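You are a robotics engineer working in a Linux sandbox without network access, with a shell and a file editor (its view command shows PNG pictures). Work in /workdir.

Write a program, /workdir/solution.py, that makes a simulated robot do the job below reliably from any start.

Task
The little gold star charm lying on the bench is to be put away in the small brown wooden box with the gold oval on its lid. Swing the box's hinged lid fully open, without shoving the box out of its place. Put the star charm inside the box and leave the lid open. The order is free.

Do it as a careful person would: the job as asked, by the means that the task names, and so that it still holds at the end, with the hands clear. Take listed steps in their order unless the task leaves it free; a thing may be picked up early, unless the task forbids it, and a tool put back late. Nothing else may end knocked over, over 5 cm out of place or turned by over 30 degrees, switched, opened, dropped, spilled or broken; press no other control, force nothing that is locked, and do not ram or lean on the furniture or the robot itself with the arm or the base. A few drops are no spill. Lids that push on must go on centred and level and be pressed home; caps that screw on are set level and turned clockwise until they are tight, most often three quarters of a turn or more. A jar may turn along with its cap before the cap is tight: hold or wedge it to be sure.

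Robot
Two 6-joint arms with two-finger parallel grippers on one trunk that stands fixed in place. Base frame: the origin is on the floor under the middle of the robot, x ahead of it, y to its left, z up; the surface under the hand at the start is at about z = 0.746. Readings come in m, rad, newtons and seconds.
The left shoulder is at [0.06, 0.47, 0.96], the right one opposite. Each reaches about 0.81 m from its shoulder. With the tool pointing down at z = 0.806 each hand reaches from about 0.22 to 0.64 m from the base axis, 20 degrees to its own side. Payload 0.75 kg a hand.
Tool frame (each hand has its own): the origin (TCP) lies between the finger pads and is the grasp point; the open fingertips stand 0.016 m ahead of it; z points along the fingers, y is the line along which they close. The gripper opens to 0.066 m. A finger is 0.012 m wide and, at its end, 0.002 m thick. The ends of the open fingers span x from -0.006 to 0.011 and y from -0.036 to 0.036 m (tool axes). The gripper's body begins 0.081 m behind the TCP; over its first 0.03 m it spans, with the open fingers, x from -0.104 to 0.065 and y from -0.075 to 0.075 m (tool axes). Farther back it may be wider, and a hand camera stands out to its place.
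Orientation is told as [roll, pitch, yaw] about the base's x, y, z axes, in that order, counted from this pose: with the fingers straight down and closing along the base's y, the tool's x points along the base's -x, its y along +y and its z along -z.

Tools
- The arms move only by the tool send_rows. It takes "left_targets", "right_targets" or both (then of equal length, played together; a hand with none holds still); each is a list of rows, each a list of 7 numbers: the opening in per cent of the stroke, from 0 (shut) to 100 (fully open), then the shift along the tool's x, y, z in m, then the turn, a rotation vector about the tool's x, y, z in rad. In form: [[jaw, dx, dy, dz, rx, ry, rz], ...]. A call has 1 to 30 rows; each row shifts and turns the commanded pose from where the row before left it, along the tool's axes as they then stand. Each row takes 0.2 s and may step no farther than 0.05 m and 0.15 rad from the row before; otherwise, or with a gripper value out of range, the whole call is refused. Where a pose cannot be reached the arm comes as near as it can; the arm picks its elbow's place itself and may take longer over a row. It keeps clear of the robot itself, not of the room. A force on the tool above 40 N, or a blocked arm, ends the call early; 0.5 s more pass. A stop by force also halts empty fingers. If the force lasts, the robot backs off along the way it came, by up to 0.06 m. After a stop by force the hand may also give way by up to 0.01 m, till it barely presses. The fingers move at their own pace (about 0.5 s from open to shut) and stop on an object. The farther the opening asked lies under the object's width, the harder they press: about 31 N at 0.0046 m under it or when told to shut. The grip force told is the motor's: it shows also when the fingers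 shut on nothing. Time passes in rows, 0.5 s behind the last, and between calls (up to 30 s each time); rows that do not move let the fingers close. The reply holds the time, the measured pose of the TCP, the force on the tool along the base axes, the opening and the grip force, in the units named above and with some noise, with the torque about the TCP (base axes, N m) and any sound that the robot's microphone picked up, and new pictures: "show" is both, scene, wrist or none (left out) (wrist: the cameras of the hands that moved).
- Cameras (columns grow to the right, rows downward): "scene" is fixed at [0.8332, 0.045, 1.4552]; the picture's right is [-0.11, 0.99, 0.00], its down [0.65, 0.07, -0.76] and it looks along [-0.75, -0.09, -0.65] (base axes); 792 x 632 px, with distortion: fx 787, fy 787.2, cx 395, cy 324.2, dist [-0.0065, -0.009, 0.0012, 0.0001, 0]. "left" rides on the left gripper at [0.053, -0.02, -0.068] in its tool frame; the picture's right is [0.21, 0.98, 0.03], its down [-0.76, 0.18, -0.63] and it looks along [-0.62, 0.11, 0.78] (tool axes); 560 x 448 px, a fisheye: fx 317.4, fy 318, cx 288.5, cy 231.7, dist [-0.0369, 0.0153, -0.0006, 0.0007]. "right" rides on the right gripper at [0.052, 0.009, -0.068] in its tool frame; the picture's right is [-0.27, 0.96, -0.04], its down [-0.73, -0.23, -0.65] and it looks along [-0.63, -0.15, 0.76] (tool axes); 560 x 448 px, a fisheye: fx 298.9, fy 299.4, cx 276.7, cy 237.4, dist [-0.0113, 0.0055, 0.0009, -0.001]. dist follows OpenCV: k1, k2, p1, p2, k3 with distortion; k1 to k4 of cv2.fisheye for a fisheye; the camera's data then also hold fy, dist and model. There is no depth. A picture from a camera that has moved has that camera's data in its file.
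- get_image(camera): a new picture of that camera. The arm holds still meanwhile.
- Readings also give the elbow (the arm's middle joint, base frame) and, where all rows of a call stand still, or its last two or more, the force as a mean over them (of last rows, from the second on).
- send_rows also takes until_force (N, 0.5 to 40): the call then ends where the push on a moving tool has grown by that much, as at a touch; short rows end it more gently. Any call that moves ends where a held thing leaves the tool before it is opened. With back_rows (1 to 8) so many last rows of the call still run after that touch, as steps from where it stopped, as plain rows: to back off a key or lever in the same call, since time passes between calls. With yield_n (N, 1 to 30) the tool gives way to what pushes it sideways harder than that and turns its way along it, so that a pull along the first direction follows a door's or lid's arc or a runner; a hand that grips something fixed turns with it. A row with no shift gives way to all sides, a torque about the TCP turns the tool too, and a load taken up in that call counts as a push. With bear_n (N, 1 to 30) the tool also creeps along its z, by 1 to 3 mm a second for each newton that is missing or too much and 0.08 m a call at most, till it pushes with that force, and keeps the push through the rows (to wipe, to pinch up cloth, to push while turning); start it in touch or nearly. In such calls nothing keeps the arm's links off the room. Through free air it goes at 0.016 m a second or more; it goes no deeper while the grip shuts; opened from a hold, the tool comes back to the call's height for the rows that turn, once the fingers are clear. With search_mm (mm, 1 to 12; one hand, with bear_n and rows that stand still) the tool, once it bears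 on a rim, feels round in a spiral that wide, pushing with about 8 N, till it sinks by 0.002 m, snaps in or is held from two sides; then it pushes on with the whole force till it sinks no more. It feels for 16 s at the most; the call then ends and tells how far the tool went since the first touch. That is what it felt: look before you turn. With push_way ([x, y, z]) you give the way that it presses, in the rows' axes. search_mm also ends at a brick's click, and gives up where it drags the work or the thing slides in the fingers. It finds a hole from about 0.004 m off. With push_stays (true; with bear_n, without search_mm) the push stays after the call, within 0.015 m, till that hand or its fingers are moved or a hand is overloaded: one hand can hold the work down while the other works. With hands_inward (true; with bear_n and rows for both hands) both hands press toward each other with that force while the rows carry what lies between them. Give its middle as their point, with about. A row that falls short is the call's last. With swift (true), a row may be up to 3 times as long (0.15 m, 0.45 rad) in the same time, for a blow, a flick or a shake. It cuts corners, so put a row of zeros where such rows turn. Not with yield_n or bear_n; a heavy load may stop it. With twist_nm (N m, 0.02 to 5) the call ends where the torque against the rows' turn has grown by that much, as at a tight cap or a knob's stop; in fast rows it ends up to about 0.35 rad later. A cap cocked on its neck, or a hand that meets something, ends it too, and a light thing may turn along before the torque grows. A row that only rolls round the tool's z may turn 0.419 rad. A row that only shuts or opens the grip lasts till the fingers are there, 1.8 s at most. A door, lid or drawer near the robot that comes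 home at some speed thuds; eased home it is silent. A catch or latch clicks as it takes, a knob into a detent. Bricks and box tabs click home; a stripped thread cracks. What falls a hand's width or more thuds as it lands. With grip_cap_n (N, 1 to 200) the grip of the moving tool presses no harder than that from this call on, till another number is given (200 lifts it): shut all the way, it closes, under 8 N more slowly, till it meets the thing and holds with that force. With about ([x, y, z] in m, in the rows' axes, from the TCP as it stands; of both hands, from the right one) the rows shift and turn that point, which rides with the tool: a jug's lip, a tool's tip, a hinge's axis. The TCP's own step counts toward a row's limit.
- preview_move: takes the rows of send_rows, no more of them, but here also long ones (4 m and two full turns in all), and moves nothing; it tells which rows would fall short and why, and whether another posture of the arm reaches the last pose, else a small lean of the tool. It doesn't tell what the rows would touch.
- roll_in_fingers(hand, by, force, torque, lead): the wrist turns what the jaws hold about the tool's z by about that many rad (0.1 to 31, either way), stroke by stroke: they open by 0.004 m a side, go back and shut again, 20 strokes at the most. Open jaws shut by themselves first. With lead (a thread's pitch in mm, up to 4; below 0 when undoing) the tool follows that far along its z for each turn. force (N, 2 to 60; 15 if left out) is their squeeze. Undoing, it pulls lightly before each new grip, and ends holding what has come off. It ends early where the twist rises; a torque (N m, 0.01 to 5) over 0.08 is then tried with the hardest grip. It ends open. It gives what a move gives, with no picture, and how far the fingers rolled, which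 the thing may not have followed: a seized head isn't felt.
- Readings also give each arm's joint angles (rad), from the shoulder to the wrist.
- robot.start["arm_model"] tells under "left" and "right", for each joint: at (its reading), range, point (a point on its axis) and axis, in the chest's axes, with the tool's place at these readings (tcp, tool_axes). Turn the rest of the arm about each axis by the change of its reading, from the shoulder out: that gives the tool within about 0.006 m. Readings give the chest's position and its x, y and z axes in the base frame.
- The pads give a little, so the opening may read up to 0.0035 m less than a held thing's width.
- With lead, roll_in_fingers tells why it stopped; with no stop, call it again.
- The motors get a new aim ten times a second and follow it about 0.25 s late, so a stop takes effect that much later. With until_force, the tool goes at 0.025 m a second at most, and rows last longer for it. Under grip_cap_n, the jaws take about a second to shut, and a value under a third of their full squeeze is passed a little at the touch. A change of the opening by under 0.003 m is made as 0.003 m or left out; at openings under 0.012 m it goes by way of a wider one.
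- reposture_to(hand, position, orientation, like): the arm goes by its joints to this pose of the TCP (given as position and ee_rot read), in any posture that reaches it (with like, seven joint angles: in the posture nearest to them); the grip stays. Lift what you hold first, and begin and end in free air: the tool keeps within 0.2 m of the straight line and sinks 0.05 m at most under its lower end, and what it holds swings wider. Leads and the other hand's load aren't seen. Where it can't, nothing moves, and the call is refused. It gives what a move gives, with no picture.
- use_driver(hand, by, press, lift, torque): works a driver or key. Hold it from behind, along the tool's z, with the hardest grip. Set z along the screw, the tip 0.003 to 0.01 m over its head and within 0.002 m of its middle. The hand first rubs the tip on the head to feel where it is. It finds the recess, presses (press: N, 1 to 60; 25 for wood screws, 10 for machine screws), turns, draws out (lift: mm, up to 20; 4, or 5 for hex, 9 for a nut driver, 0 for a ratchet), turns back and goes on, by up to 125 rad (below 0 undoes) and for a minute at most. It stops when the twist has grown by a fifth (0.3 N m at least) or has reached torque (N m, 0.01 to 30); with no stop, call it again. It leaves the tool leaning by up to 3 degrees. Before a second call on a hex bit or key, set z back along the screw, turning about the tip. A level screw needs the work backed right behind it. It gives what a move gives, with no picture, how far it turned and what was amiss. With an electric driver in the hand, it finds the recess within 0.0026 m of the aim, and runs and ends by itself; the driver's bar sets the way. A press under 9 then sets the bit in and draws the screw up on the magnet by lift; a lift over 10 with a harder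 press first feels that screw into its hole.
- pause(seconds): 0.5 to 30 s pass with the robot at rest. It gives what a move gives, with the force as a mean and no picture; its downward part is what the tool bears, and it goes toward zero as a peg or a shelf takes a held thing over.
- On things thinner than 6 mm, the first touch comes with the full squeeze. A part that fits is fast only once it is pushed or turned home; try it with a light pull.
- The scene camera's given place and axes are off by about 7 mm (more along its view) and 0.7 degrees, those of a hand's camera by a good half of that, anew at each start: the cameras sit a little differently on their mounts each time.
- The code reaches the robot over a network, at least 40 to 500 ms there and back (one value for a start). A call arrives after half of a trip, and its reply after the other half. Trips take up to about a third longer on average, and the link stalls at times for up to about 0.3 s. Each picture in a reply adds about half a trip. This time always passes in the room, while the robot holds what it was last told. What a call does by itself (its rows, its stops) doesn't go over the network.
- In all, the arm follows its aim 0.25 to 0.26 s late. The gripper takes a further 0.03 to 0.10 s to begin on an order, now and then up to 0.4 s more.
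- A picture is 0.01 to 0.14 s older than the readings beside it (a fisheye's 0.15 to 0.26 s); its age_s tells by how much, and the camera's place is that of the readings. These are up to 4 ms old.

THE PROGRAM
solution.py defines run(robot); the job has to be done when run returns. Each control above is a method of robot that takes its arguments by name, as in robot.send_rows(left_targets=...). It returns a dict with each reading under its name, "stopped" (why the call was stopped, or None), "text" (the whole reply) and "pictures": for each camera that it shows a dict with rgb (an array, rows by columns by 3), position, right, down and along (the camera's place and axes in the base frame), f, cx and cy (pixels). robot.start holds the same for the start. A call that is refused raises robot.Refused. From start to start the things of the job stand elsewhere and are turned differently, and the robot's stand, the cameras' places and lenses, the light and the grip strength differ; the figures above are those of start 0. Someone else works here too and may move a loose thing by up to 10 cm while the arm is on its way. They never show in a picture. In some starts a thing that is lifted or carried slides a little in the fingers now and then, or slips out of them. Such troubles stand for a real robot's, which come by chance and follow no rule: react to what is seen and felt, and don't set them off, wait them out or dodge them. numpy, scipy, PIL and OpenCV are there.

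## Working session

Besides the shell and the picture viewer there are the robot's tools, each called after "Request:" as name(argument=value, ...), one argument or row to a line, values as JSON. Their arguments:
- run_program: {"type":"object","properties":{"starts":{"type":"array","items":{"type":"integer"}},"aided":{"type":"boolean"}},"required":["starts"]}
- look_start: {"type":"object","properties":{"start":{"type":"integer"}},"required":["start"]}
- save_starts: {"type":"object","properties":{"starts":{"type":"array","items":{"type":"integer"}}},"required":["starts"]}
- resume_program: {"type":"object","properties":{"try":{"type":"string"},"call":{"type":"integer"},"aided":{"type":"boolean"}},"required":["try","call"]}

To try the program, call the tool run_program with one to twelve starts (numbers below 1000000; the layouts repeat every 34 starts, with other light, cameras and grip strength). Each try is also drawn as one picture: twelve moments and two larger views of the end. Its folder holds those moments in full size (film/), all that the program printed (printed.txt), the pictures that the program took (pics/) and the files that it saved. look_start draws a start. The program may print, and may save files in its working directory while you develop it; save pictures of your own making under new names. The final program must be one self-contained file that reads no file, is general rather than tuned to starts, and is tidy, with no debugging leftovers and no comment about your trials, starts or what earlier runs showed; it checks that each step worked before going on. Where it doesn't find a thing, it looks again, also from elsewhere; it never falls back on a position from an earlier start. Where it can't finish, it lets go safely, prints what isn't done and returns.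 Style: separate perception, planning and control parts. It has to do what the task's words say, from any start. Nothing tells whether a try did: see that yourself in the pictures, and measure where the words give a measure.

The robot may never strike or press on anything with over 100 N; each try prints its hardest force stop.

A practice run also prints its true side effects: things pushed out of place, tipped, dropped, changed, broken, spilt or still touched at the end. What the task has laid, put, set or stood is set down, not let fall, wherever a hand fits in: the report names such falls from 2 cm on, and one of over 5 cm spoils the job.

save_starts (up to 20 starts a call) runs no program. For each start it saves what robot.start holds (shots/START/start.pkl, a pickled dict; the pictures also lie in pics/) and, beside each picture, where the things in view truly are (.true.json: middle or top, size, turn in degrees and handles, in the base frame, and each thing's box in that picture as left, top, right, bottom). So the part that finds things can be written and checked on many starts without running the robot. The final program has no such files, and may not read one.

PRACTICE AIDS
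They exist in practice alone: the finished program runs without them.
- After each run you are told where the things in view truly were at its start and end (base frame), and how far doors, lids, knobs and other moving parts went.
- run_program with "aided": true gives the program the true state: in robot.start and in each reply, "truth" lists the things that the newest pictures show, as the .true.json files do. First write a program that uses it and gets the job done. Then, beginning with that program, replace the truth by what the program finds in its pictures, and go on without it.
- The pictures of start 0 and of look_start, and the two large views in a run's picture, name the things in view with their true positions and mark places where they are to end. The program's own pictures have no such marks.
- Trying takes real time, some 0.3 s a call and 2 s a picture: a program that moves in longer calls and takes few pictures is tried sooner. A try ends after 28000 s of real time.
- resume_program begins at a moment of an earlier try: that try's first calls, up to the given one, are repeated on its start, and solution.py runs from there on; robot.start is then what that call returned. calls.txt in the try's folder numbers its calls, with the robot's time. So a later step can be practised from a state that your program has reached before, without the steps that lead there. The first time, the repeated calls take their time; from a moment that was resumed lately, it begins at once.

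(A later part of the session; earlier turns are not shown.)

```bash
cd /workdir && ls && cat dev/build.sh dev/mk.sh && wc -l src/* && cat dev/sum.sh
```

```text
__pycache__
dev
old
pics
runs
shots
solution.py
src
start0
view
#!/bin/bash
cd /workdir; cat src/[0-9]*.py > dev/lib.py
cd /workdir; bash dev/build.sh; cat dev/lib.py $1 dev/wrap.py > solution.py; python -m py_compile solution.py
  107 src/00_head.py
  181 src/10_picture.py
   60 src/11_fingers.py
  268 src/12_box.py
  117 src/13_star.py
   46 src/14_track.py
  133 src/20_kin.py
  301 src/21_plan.py
  191 src/22_starplan.py
  240 src/30_arm.py
  461 src/40_job.py
 2105 total
for d in "$@"; do echo "== $d $(grep -c . $d/out.txt) lines; $(grep -c plan_unlatch $d/out.txt) unlatch; $(grep -c plan_stroke $d/out.txt) strokes; $(grep -c plan_grip $d/out.txt) grips; $(grep -c plan_relay $d/out.txt) relays; maxtilt $(grep -o ' t[0-9]* star' $d/out.txt | sort -V | tail -1)"; grep -e '!!' -e Error $d/out.txt | cut -c1-140; grep -o 'lid [0-9.]* box .* star .*' $d/out.txt | tail -1 | sed 's/.* lid/lid/'; done
```

```bash
cd /workdir && cat src/40_job.py
```

```text
LIKELY_AJAR, SURELY_AJAR = np.radians(4), np.radians(6)
OPEN_FROM, STILL_OPEN_FROM = np.radians(97.5), np.radians(95)
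TAB_GRIP, GENTLE_GRIP, STAR_GRIP = 5, 8, 6
FIRST_TORQUE, MOST_TORQUE = 2.2, 3.0
ATTEMPTS = 16


class Job:
    """The steps of the job; each raises a Setback where its check fails."""

    def __init__(self, robot):
        self.robot, self.arms = robot, {}
        for hand in HANDS:
            self.arms[hand] = Arm(robot, hand, self.arms)
        self.models = {hand: arm.model for hand, arm in self.arms.items()}
        self.tracker = BoxTracker(self.models)
        self.album = deque(maxlen=8)  # the latest pictures that show much of the bench
        self.box_lost = True
        self.lid_open = self.stowed = False
        self.latched, self.shut_gape = True, None
        self.twists = 0   # tries at the catch so far
        self.straddle = None  # the one that a hand is in
        self.relay_cost = 6.0  # of passing the star to the other hand
        self.star = None  # where it lies on the bench, if known
        self.star_checks = 3  # left to see whether it lies in the lid's way
        self.grip = None  # how it is held, if it is
        self.grips_tried = []  # since it was last held
        self.taken = None  # where it was picked up, unless it has been seen on the bench since

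    @property
    def box(self):
        return self.tracker.box

    def advance(self):
        """Do the next thing that is missing."""
        if self.box_lost:
            self.locate_box()
        elif self.grip:
            self.deliver_star()
        elif not (self.lid_open or self.star_goes_first()):
            self.open_lid()
        elif self.star:
            self.pick_star()
        else:
            self.locate_star()

    def undone(self):
        checks = {"the lid is not fully open": self.lid_open, "the star is not in the box": self.stowed}
        return [lack for lack, done in checks.items() if not done]

    def recover(self):
        """Draw the hands back from whatever they are close to, and see whether the star is still held."""
        with suppress(Setback):
            if self.straddle:
                self.leave_straddle()
        for arm in self.arms.values():
            with suppress(Setback):
                if self.carries(arm):
                    arm.set_jaws(0, STAR_GRIP)
            if self.carries(arm) and arm.width < STAR_WIDTH / 2:
                self.grip = None
            with suppress(Setback):
                if self.box and arm.model.clearance(arm.pose, arm.width, obstacles_with(self.box)) < 0.015:
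                    arm.glide([backed_off(arm.pose, 0.05)], 0.005, free=False)

    def finish(self):
        """Put back what is still held and take the hands away."""
        for _ in range(3):
            try:
                if self.grip:
                    self.lay_star_down(self.taken)
                return self.park_all()
            except Setback:
                self.recover()

    # ---- getting about

    def carries(self, arm):
        return self.grip is not None and self.grip.hand == arm.hand

    def obstacles(self, arm):
        return obstacles_with(self.box) + self.arms[other_hand(arm.hand)].blocks()

    def travel(self, arm, goal, opening=None):
        if self.carries(arm):
            return arm.carry(goal, self.obstacles(arm), self.album)
        arm.opening = arm.opening if opening is None else opening
        arm.travel(goal, self.obstacles(arm))

    def park(self, hand, make_way=True):
        """Take a hand aside; the other one first, if that stands in its way."""
        arm = self.arms[hand]
        if np.linalg.norm(arm.pose.origin - rest_pose(arm.model).origin) < 0.05:
            return
        try:
            self.travel(arm, rest_pose(arm.model))
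        except NoWay:
            if not make_way:
                raise
            self.park(other_hand(hand), False)
            self.park(hand, False)

    def park_all(self):
        for hand in sorted(HANDS, key=lambda hand: -self.arms[hand].pose.origin[2]):
            self.park(hand)

    def take_turn(self, hand):
        """The arm of this hand, with its joints' zeros known and the other one out of its way."""
        if hand not in self.tracker.calibrated:
            self.survey_box(hand)
        self.park(other_hand(hand))
        return self.arms[hand]

    def nearest_hand(self):
        return min(HANDS, key=lambda hand: np.linalg.norm(self.arms[hand].pose.origin - self.box.pose.origin))

    def home_in(self, arm, goal_of, far, near, opening, look):
        """Go to goal_of(far), then to goal_of(near), with a look from each that keeps the goal up to date."""
        planned = goal_of(0)
        self.travel(arm, goal_of(far), opening)
        for approach in (arm.limber, lambda: arm.settle(goal_of(near), 0.003)):
            approach()
            look()
            change = planned.step_to(goal_of(0))
            if np.linalg.norm(change[:3]) > 0.03 or np.linalg.norm(change[3:]) > 0.2:
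                raise Setback("the work is not where it was")

    # ---- looking

    def view_from_above(self, arm, target, distance, side=UP):
        """Bring the camera over the target; False if it cannot get there."""
        self.park(other_hand(arm.hand))
        for factor in (1, 1.4, 2):
            view = plan_view(arm.model, target, factor * distance, side, self.obstacles(arm))
            if view:
                self.travel(arm, view, STROKE)
                return True
        return False

    def scene_view(self):
        picture = Picture(self.robot.get_image(camera="scene")["pictures"]["scene"])
        return picture if self.box_lost else aligned_with(picture, self.box)

    def overviews(self):
        """Pictures of the bench, as the arms stand and with the arms out of the way."""
        for clear_view in (lambda: None, self.park_all):
            clear_view()
            pictures = [self.scene_view(), *(arm.look() for arm in self.arms.values())]
            self.album.extend(pictures)
            yield from pictures

    def close_views(self):
        """Pictures of the bench from above, part after part."""
        for hand, x, y in itertools.product(HANDS, (0.27, 0.43), (0.3, 0.15, 0.0)):
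            arm = self.arms[hand]
            if self.view_from_above(arm, np.array([x, y * np.sign(arm.model.shoulder[1]), BENCH_Z]), 0.2):
                self.album.append(arm.look())
                yield self.album[-1]

    def locate_box(self):
        for seen in filter(None, map(discover_box, itertools.chain(self.overviews(), self.close_views()))):
            self.tracker.restart(seen)
            with suppress(Setback):
                self.survey_box(self.grip.hand if self.grip else HANDS[int(seen.pose.origin[1] < 0)])
                self.latched = self.box.angle < LIKELY_AJAR
                return
        raise Impasse("the box is nowhere to be seen")

    def survey_box(self, hand, aside=0.0):
        arm, box = self.arms[hand], self.box
        side = box.pose.axes @ [0.25 * np.sin(box.angle), aside, 1]
        if not self.view_from_above(arm, box.pose.to_world([0, 0, 0.07]), 0.11, side):
            raise Setback(f"the {hand} hand cannot look at the box")
        self.album.append(self.sight_box(arm, 0.04, either_way=True))

    def sight_box(self, arm, lid_doubt=0.02, either_way=False):
        """Bring the box's place up to date from a new picture, which is returned."""
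        picture = arm.look()
        if self.carries(arm) and not either_way and len(box_edges(picture, self.box).points) < 36:
            return picture  # right over the box, too little of its outline shows
        spread = box_spread(0.012 if arm.hand in self.tracker.calibrated else 0.07, lid_doubt)
        seen = refind_box(picture, self.box, spread)
        self.box_lost = seen is None
        if self.box_lost:
            raise Setback("the box is not in sight")
        seen = right_way_round(picture, seen, spread, trust=0.1) if either_way else seen
        self.tracker.update(arm.hand, arm.joints, seen)
        self.lid_open = seen.angle > (STILL_OPEN_FROM if self.lid_open else OPEN_FROM)
        return picture.seen_from(self.box.pose @ seen.pose.inverse() @ picture.pose)

    # ---- the lid

    def open_lid(self):
        if self.latched and not self.has_come_ajar():
            self.unlatch()
        else:
            self.latched = False
            self.swing_lid()

    def has_come_ajar(self):
        """Compare the box's front with how it first looked: out of its catch, the lid stands a little ajar."""
        hand, view = plan_front_view(self.models, self.box) or (None, None)
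        if hand is None:
            raise Impasse("no hand can look at the box's front")
        arm = self.take_turn(hand)
        self.travel(arm, view, STROKE)
        gape = slit_depth(self.sight_box(arm, 0.04, either_way=True), self.box) + 3 * self.box.angle
        self.shut_gape = self.shut_gape or gape
        return gape > self.shut_gape + 0.17 or self.box.angle > SURELY_AJAR

    def unlatch(self):
        """One hand holds the box down while the other lifts the lid out of its catch."""
        for hand in set(HANDS) - self.tracker.calibrated:
            self.survey_box(hand)
        self.tracker.box = replace(self.box, angle=0.0)
        plan = plan_unlatch(self.models, self.box)
        if plan is None:
            raise Impasse("the hands cannot both reach the box")
        straddle, hold = plan
        twister, holder = self.arms[straddle.hand], self.take_turn(hold.hand)
        self.home_in(holder, lambda up: hold.pose(self.box).shifted(up * UP), 0.05, 0.012, 0,
                     lambda: self.sight_box(holder, 0.003))
        self.home_in(twister, lambda up: straddle.before_box(self.box, up), 0.055, 0.036 - 0.03 * straddle.lean, STROKE,
                     lambda: self.sight_box(twister, 0.003))
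        twister.glide([straddle.before_box(self.box, 0.003)], 0.005)
        self.sight_box(twister, 0.003)
        self.take_straddle(twister, straddle)
        with self.holding_down(holder, hold) as press:
            self.twist_lid_up(twister, straddle, press)
            self.leave_straddle()

    @contextmanager
    def holding_down(self, arm, hold):
        """Press the box on the bench meanwhile. Should it rear up, it is brought down before it is let go."""
        def press():
            arm.bear_down(firmest_press(arm.joints), 0.1 * self.box.front - UP)

        arm.settle(hold.pose(self.box).shifted(0.006 * UP), 0.002)
        arm.glide([hold.pose(self.box).shifted(-0.003 * UP)], 0.002, free=False)
        touch = arm.pose
        press()
        try:
            yield press
        finally:
            front = self.box.front
            ahead = max(0.001, 0.003 - (touch.origin - arm.pose.origin) @ front)
            arm.urge(arm.pose, touch.shifted(ahead * front), 2 * front - 15 * UP, np.zeros(3))
            arm.relax()
            arm.glide([arm.pose.shifted(0.03 * UP)], 0.005, free=False)

    def tab_height(self, arm):
        return fit_box(arm.look(), self.box, box_spread(0.005, 0.04)).tab[2]

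    def leave_straddle(self):
        straddle, self.straddle = self.straddle, None
        arm = self.arms[straddle.hand]
        arm.set_jaws(STROKE)
        arm.glide(straddle.way_out(self.box, arm.pose), 0.004, free=False)

    def take_straddle(self, arm, straddle):
        arm.settle(straddle.before_box(self.box, 0.003), 0.0015)
        self.straddle = straddle
        arm.glide(straddle.way_in(self.box), 0.003)
        arm.set_jaws(STROKE - 0.01, GENTLE_GRIP)
        self.sight_box(arm, 0.003)
        too_far_out = (straddle.wall_finger(arm.pose) - straddle.wall_finger(straddle.pose(self.box))) @ self.box.front
        if arm.width < STROKE - 0.005 or too_far_out > 0.004:
            raise Setback("the fingers have missed the box")

    def twist_lid_up(self, twister, straddle, press):
        """Twist till the tab has risen. The jaws may wedge by then, so they swing off the wall while still twisting."""
        box, axis = self.box, straddle.axis(self.box)
        sideways, swing = straddle.wall * box.side, straddle.wall * UP
        most_torque, rise = min(MOST_TORQUE, FIRST_TORQUE + 0.4 * self.twists), 0.0026 + 0.0015 * self.twists
        lift = min(4.0, 2.0 + self.twists) * UP
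        self.twists += 1
        twister.set_jaws(STROKE - 0.01)
        grip, height = twister.pose, self.tab_height(twister)
        angle = torque = 0.0
        for _ in range(15):
            twister.urge(*(straddle.twisted(box, grip, angle + step) for step in (0, 0.012)),
                         lift - 2 * sideways, np.clip(torque - 0.2, 0.2, most_torque - 0.6) * axis + 0.3 * swing)
            press()
            angle, torque = straddle.twist_of(twister.pose) - straddle.twist_of(grip), -twister.torque @ axis
            if (torque > most_torque or angle > MOST_TWIST or twister.width > STROKE + 0.0005
                    or (angle > 0.03 and self.tab_height(twister) > height + rise)):
                break
        twister.set_jaws(STROKE)
        if twister.width > STROKE + 0.0001 or -twister.torque @ axis > 1.0:
            twister.urge(twister.pose, straddle.swung_out(box, twister.pose),
                         UP + 3 * sideways - 2 * box.front, 1.0 * axis - 0.5 * swing)

    def swing_lid(self):
        """Pinch the tab and carry the lid along its arc for one stroke."""
        stroke = plan_stroke(self.models, self.box, {hand: arm.pose for hand, arm in self.arms.items()})
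        if stroke is None:
            raise Impasse("no hand reaches the lid's tab")
        arm = self.take_turn(stroke.hand)
        self.home_in(arm, lambda back: backed_off(stroke.pose(self.box, self.box.angle), back), APPROACH, 0.015,
                     TAB_OPENING, lambda: self.sight_box(arm))
        box, self.box_lost = self.box, True
        try:
            arm.glide([stroke.pose(box, box.angle)], 0.004, free=False)
            arm.set_jaws(0, TAB_GRIP)
            if arm.width < 0.012:
                raise Setback("the fingers have missed the tab")
            self.carry_lid(arm, stroke)
        finally:
            arm.set_jaws(TAB_OPENING)
            arm.glide([backed_off(arm.pose, APPROACH)])
        self.lid_open = box.angle > STILL_OPEN_FROM  # a second stroke to the stop is judged more mildly
        self.sight_box(arm, 0.1)

    def carry_lid(self, arm, stroke):
        """The last few degrees are measured out by eye, since going past the lid's stop would tip the box."""
        box = self.box
        grip = stroke.pose(box, box.angle).inverse() @ arm.pose
        pause = max(box.angle, min(stroke.end, STILL_OPEN_FROM))
        arm.glide([stroke.pose(box, angle) @ grip for angle in np.arange(pause, box.angle - 1e-6, -0.05)[::-1]])
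        if pause < stroke.end:
            seen = fit_box(arm.look(), replace(box, angle=pause), box_spread(0.03, 0.06))
            rest = stroke.end - 0.008 - np.clip(seen.angle, pause - 0.06, pause + 0.06)
            arm.glide([stroke.pose(box, rest) @ stroke.pose(box, 0.0).inverse() @ arm.pose], 0.002)
        self.tracker.box = replace(box, angle=stroke.end)

    # ---- the star

    def star_goes_first(self):
        """Whether the star has to be moved before the open lid bars the way to it. This is asked up to three times."""
        if self.star_checks == 0:
            return False
        earlier = (picture if picture.fisheye else aligned_with(picture, self.box) for picture in list(self.album))
        pictures = self.overviews() if self.taken else earlier
        star = self.star or next(filter(None, (star_on_bench(picture, self.box) for picture in pictures)), None)
        barred = star is not None and lid_would_bar(self.models, star, self.box, self.album)
        self.star, self.star_checks = (star, self.star_checks - 1) if barred else (None, 0)
        return barred

    def locate_star(self):
        """See whether the star lies in the box; if not, find it on the bench."""
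        if self.taken and self.look_into_box(0.0):
            return
        misled = len(self.grips_tried) % 3 == 2  # from afar, something else may look like the star
        for thorough in (misled, not misled):
            for picture in self.close_views() if thorough else self.overviews():
                self.star = star_on_bench(picture, self.box)
                if self.star:
                    self.taken = None
                    return
            if self.taken and not thorough and (self.look_into_box(0.5) or self.look_into_box(-0.5)):
                return
        raise Impasse("the star is nowhere to be seen")

    def look_into_box(self, aside):
        self.survey_box(self.nearest_hand(), aside)
        self.stowed = star_in_box(self.album[-1], self.box)
        return self.stowed

    def sight_star(self, arm):
        self.album.append(arm.look())
        self.star = refind_star(self.album[-1], self.star)
        if self.star is None:
            raise Setback("the star is not in sight")

    def check_room(self, arm, grip):
        self.sight_star(arm)
        if grip.room(arm.model, self.star, self.box) < 0:
            raise Setback("there is no room for this grip on the star")

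    def pick_star(self):
        grip = plan_grip(self.models, self.star, self.box, self.album, self.grips_tried, self.relay_cost)
        if grip is None:
            self.star = None
            raise Impasse("no hand reaches the star")
        self.grips_tried.append(grip)
        arm = self.take_turn(grip.hand)
        self.home_in(arm, lambda back: backed_off(grip.pose(self.star), back), STAR_HOVER, 0.03, grip.opening,
                     lambda: self.check_room(arm, grip))
        self.stand_astride_star(arm, grip)
        arm.set_jaws(0, STAR_GRIP)
        if abs(arm.width - STAR_WIDTH) > 0.006:
            arm.set_jaws(grip.opening)
            raise Setback("the fingers have missed the star")
        self.grip, self.grips_tried, self.star, self.taken = grip, [], None, self.star

    def stand_astride_star(self, arm, grip):
        """Set the fingertips on the bench, which tells its true height, with the star right between them."""
        miss = np.zeros(3)
        for _ in range(4):
            goal = grip.pose(self.star).shifted(-0.7 * level(miss))
            arm.touch_down(goal)
            miss = arm.pose.origin - goal.origin
            self.star = replace(self.star, middle=self.star.middle + miss * UP)
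            self.sight_star(arm)
            along, across, _ = np.abs(arm.pose.to_local(grip.pose(self.star).origin))
            if along < 0.0028 * np.cos(grip.lean) and across < 0.3 * (grip.opening - STAR_WIDTH):
                return
            arm.glide([arm.pose.shifted(0.012 * UP)], 0.004, free=False)
        raise Setback("the fingers do not get astride the star")

    def deliver_star(self):
        """Set the held star down in the box; or on the bench, till the lid is open or for the other hand."""
        arm = self.arms[self.grip.hand]
        self.check_held(arm)
        if not self.lid_open:
            return self.pass_star_on()
        release, cost = plan_release(arm.model, self.box, self.grip.star_in_hand())
        _, others_cost = plan_release(self.models[other_hand(arm.hand)], self.box, None)
        if cost >= self.relay_cost + others_cost:
            self.relay_cost *= 4
            return self.pass_star_on()
        self.park(other_hand(arm.hand))
        self.home_in(arm, lambda back: backed_off(self.box.pose @ release, back), BOX_HOVER, 0.04, 0,
                     lambda: self.sight_box(arm))
        goal = self.box.pose @ release
        arm.settle(backed_off(goal, 0.022))
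        self.check_held(arm)
        arm.glide([goal], 0.003, free=False)
        arm.set_jaws(arm.width + 0.0055)
        self.grip = None
        arm.glide([backed_off(goal, back) for back in (0.03, BOX_HOVER)], 0.006, free=False)

    def check_held(self, arm):
        if arm.width < STAR_WIDTH / 2:
            raise Setback("the star has slipped out")

    def pass_star_on(self):
        place = plan_relay(self.models, self.grip, self.box.opened, self.album)
        if place is None:
            raise Setback("there is no free spot for the star")
        self.lay_star_down(place)

    def lay_star_down(self, place):
        grip, arm = self.grip, self.arms[self.grip.hand]
        self.park(other_hand(arm.hand))
        self.travel(arm, backed_off(grip.pose(place), 0.035))
        arm.limber()
        self.check_held(arm)
        arm.touch_down(grip.pose(place))
        arm.set_jaws(grip.opening)
        self.grip, self.star = None, place
        arm.glide(grip.way_up(place))


def run(robot):
    job = Job(robot)
    setbacks = 0
    for _ in range(4 * ATTEMPTS):
        if not job.undone() or setbacks >= ATTEMPTS:
            break
        try:
            job.advance()
        except Setback as setback:
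            print(f"Setback: {setback}.")
            setbacks += 4 if isinstance(setback, Impasse) else 1
            job.recover()
    job.finish()
    if job.undone():
        print(f"Not done: {' and '.join(job.undone())}.")
    else:
        print("The lid is open and the star lies in the box.")
```

```bash
cd /workdir && bash dev/build.sh && cp dev/lib.py old/clean_060.py && bash dev/mk.sh && cat dev/wrap.py | head -80
```

```text
# ------------------------------------------------ development wrapper
import pickle,traceback,sys,time
LOG=[];OUT=open('out.txt','w');ARMS={}
np.set_printoptions(suppress=True,linewidth=220,precision=1)
def say(*a): print(*a,file=OUT,flush=True)
def things(r): return {x['name']:x for x in (r.get('truth') or [])}
def tstr(r):
    T=things(r);ex=''
    if 'music box lid' in T: ex+=f" lid {T['music box lid']['now']}"
    if 'music box' in T: ex+=f" box {T['music box']['centre']} {T['music box']['yaw']} t{T['music box']['tilt']}"
    if 'star charm' in T: ex+=f" star {T['star charm']['centre']} t{T['star charm']['tilt']}"
    return ex
def caller():
    n=[];f=sys._getframe(2)
    while f and f.f_code.co_name not in('run','main','real_run'):
        if f.f_code.co_name not in ('_play','_send','follow','dsend','dfollow'): n.append(f.f_code.co_name)
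        f=f.f_back
    return '<'.join(n[:3])
class Spy:
    def __init__(s,r): s.r=r;s.start=r.start;s.Refused=r.Refused
    def __getattr__(s,n):
        def f(**kw):
            r=getattr(s.r,n)(**kw);LOG.append(dict(call=n,kw=kw,r=r,tag=caller()))
            odd=[k for k in r if ' ' in k and 'joints allow' not in k and not k.startswith('stop') and not k.startswith(('left_','right_','chest'))]
            if r.get('stopped') or odd or 'heard' in r: say('   !!',len(LOG),str(r.get('stopped'))[:60],[(k,r[k]) for k in odd],r.get('heard'))
            return r
        return f
_s,_f,_l=Arm._send,Arm.follow,Arm.look
def dsend(s,aims,**kw):
    ok=_s(s,aims,**kw);e=LOG[-1];e.update(h=s.hand,aim=s.aim,q=s.joints,pose=(s.pose.origin,s.pose.axes));r=e['r']
    g=s.__dict__.pop('goal',None)
    say(len(LOG),s.hand[0],e['tag'],'at',s.pose.origin*1e3,'' if g is None else f'miss {(s.model.forward(s.joints).origin-s.model.forward(g).origin)*1e3}','w',round(s.width*1e3,1),'F',np.array(r[s.hand+'_force']).round(0),tstr(r))
    return ok
def dfollow(s,route,free=True): s.goal=route[-1];return _f(s,route,free)
def dlook(s,*a,**k):
    p=_l(s,*a,**k);LOG[-1].update(h=s.hand,cam=(p.pose.origin,p.pose.axes),mount=(s.camera.origin,s.camera.axes),width=s.width,hidden=p.hidden.astype(bool),pose=(s.pose.origin,s.pose.axes));return p
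Arm._send,Arm.follow,Arm.look=dsend,dfollow,dlook
_u=BoxTracker.update
def dupd(s,hand,joints,b):
    box=s.box;_u(s,hand,joints,b)
    say('   sight',len(LOG),hand,round(b.score,2),(b.pose.origin-box.pose.origin)*1e3,np.degrees(rotvec_of(b.pose.axes@box.pose.axes.T)),'lid',np.degrees(b.angle).round(1),'box',s.box.pose.origin*1e3,np.degrees(s.box.yaw).round(1),tstr(LOG[-1]['r']))
    LOG[-1]['box']=(b.pose.origin,b.pose.axes,b.angle)
BoxTracker.update=dupd
def spy_on(owner,name,show):
    f=owner[name] if isinstance(owner,dict) else getattr(owner,name)
    def g(*a,**k):
        t=time.process_time();v=f(*a,**k);t=time.process_time()-t
        say('   k',name,len(LOG),show(v,*a),f'cpu{t:.0f}' if t>1.5 else '');return v
    owner.__setitem__(name,g) if isinstance(owner,dict) else setattr(owner,name,g)
spy_on(Job,'tab_height',lambda v,j,a:f"{v*1e3:.1f} w {a.width*1e3:.1f} tq {a.torque@j.box.front:.1f} Fz {a.load[2]:.0f} {tstr(LOG[-1]['r'])}")
spy_on(globals(),'plan_stroke',lambda v,*a:v)
spy_on(globals(),'plan_unlatch',lambda v,*a:v and v[0])
spy_on(globals(),'plan_grip',lambda v,*a:v)
spy_on(globals(),'plan_relay',lambda v,*a:v)
spy_on(globals(),'lid_would_bar',lambda v,*a:v)
spy_on(globals(),'star_in_box',lambda v,*a:v)
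spy_on(globals(),'slit_depth',lambda v,p,b:f"{v:.2f} facing {unit(p.pose.origin-b.tab)@b.front:.2f} a {np.degrees(b.angle):.1f} {tstr(LOG[-1]['r'])}")
spy_on(globals(),'refind_star',lambda v,p,s:v and f"{v.middle*1e3} d {(v.middle-s.middle)[:2]*1e3} {np.degrees(v.yaw-s.yaw):.0f} {v.score:.2f}")
spy_on(Job,'locate_star',lambda v,j:j.star and f"{j.star.middle*1e3} {j.star.score:.2f}")
spy_on(Job,'pick_star',lambda v,j:f"w {j.arms[j.grip.hand].width*1e3:.1f}")
_fb=fit_box
def fit_box(p,g,s):
    b=_fb(p,g,s)
    if sys._getframe(1).f_code.co_name=='carry_lid': say('   k held',len(LOG),f'{b.score:.2f} guess {np.degrees(g.angle):.1f} seen {np.degrees(b.angle):.1f}',tstr(LOG[-1]['r']))
    return b
_si=Setback.__init__
def dsi(s,*a): _si(s,*a);say('   !! Setback',len(LOG),*a)
Setback.__init__=dsi
real_run=run
def run(robot):
    t=time.process_time()
    try: real_run(Spy(robot))
    except Exception: say(traceback.format_exc());print('EXC')
    finally:
        say('cpu',round(time.process_time()-t,1));pickle.dump(dict(start=robot.start,log=LOG),open('log.pkl','wb'))
```

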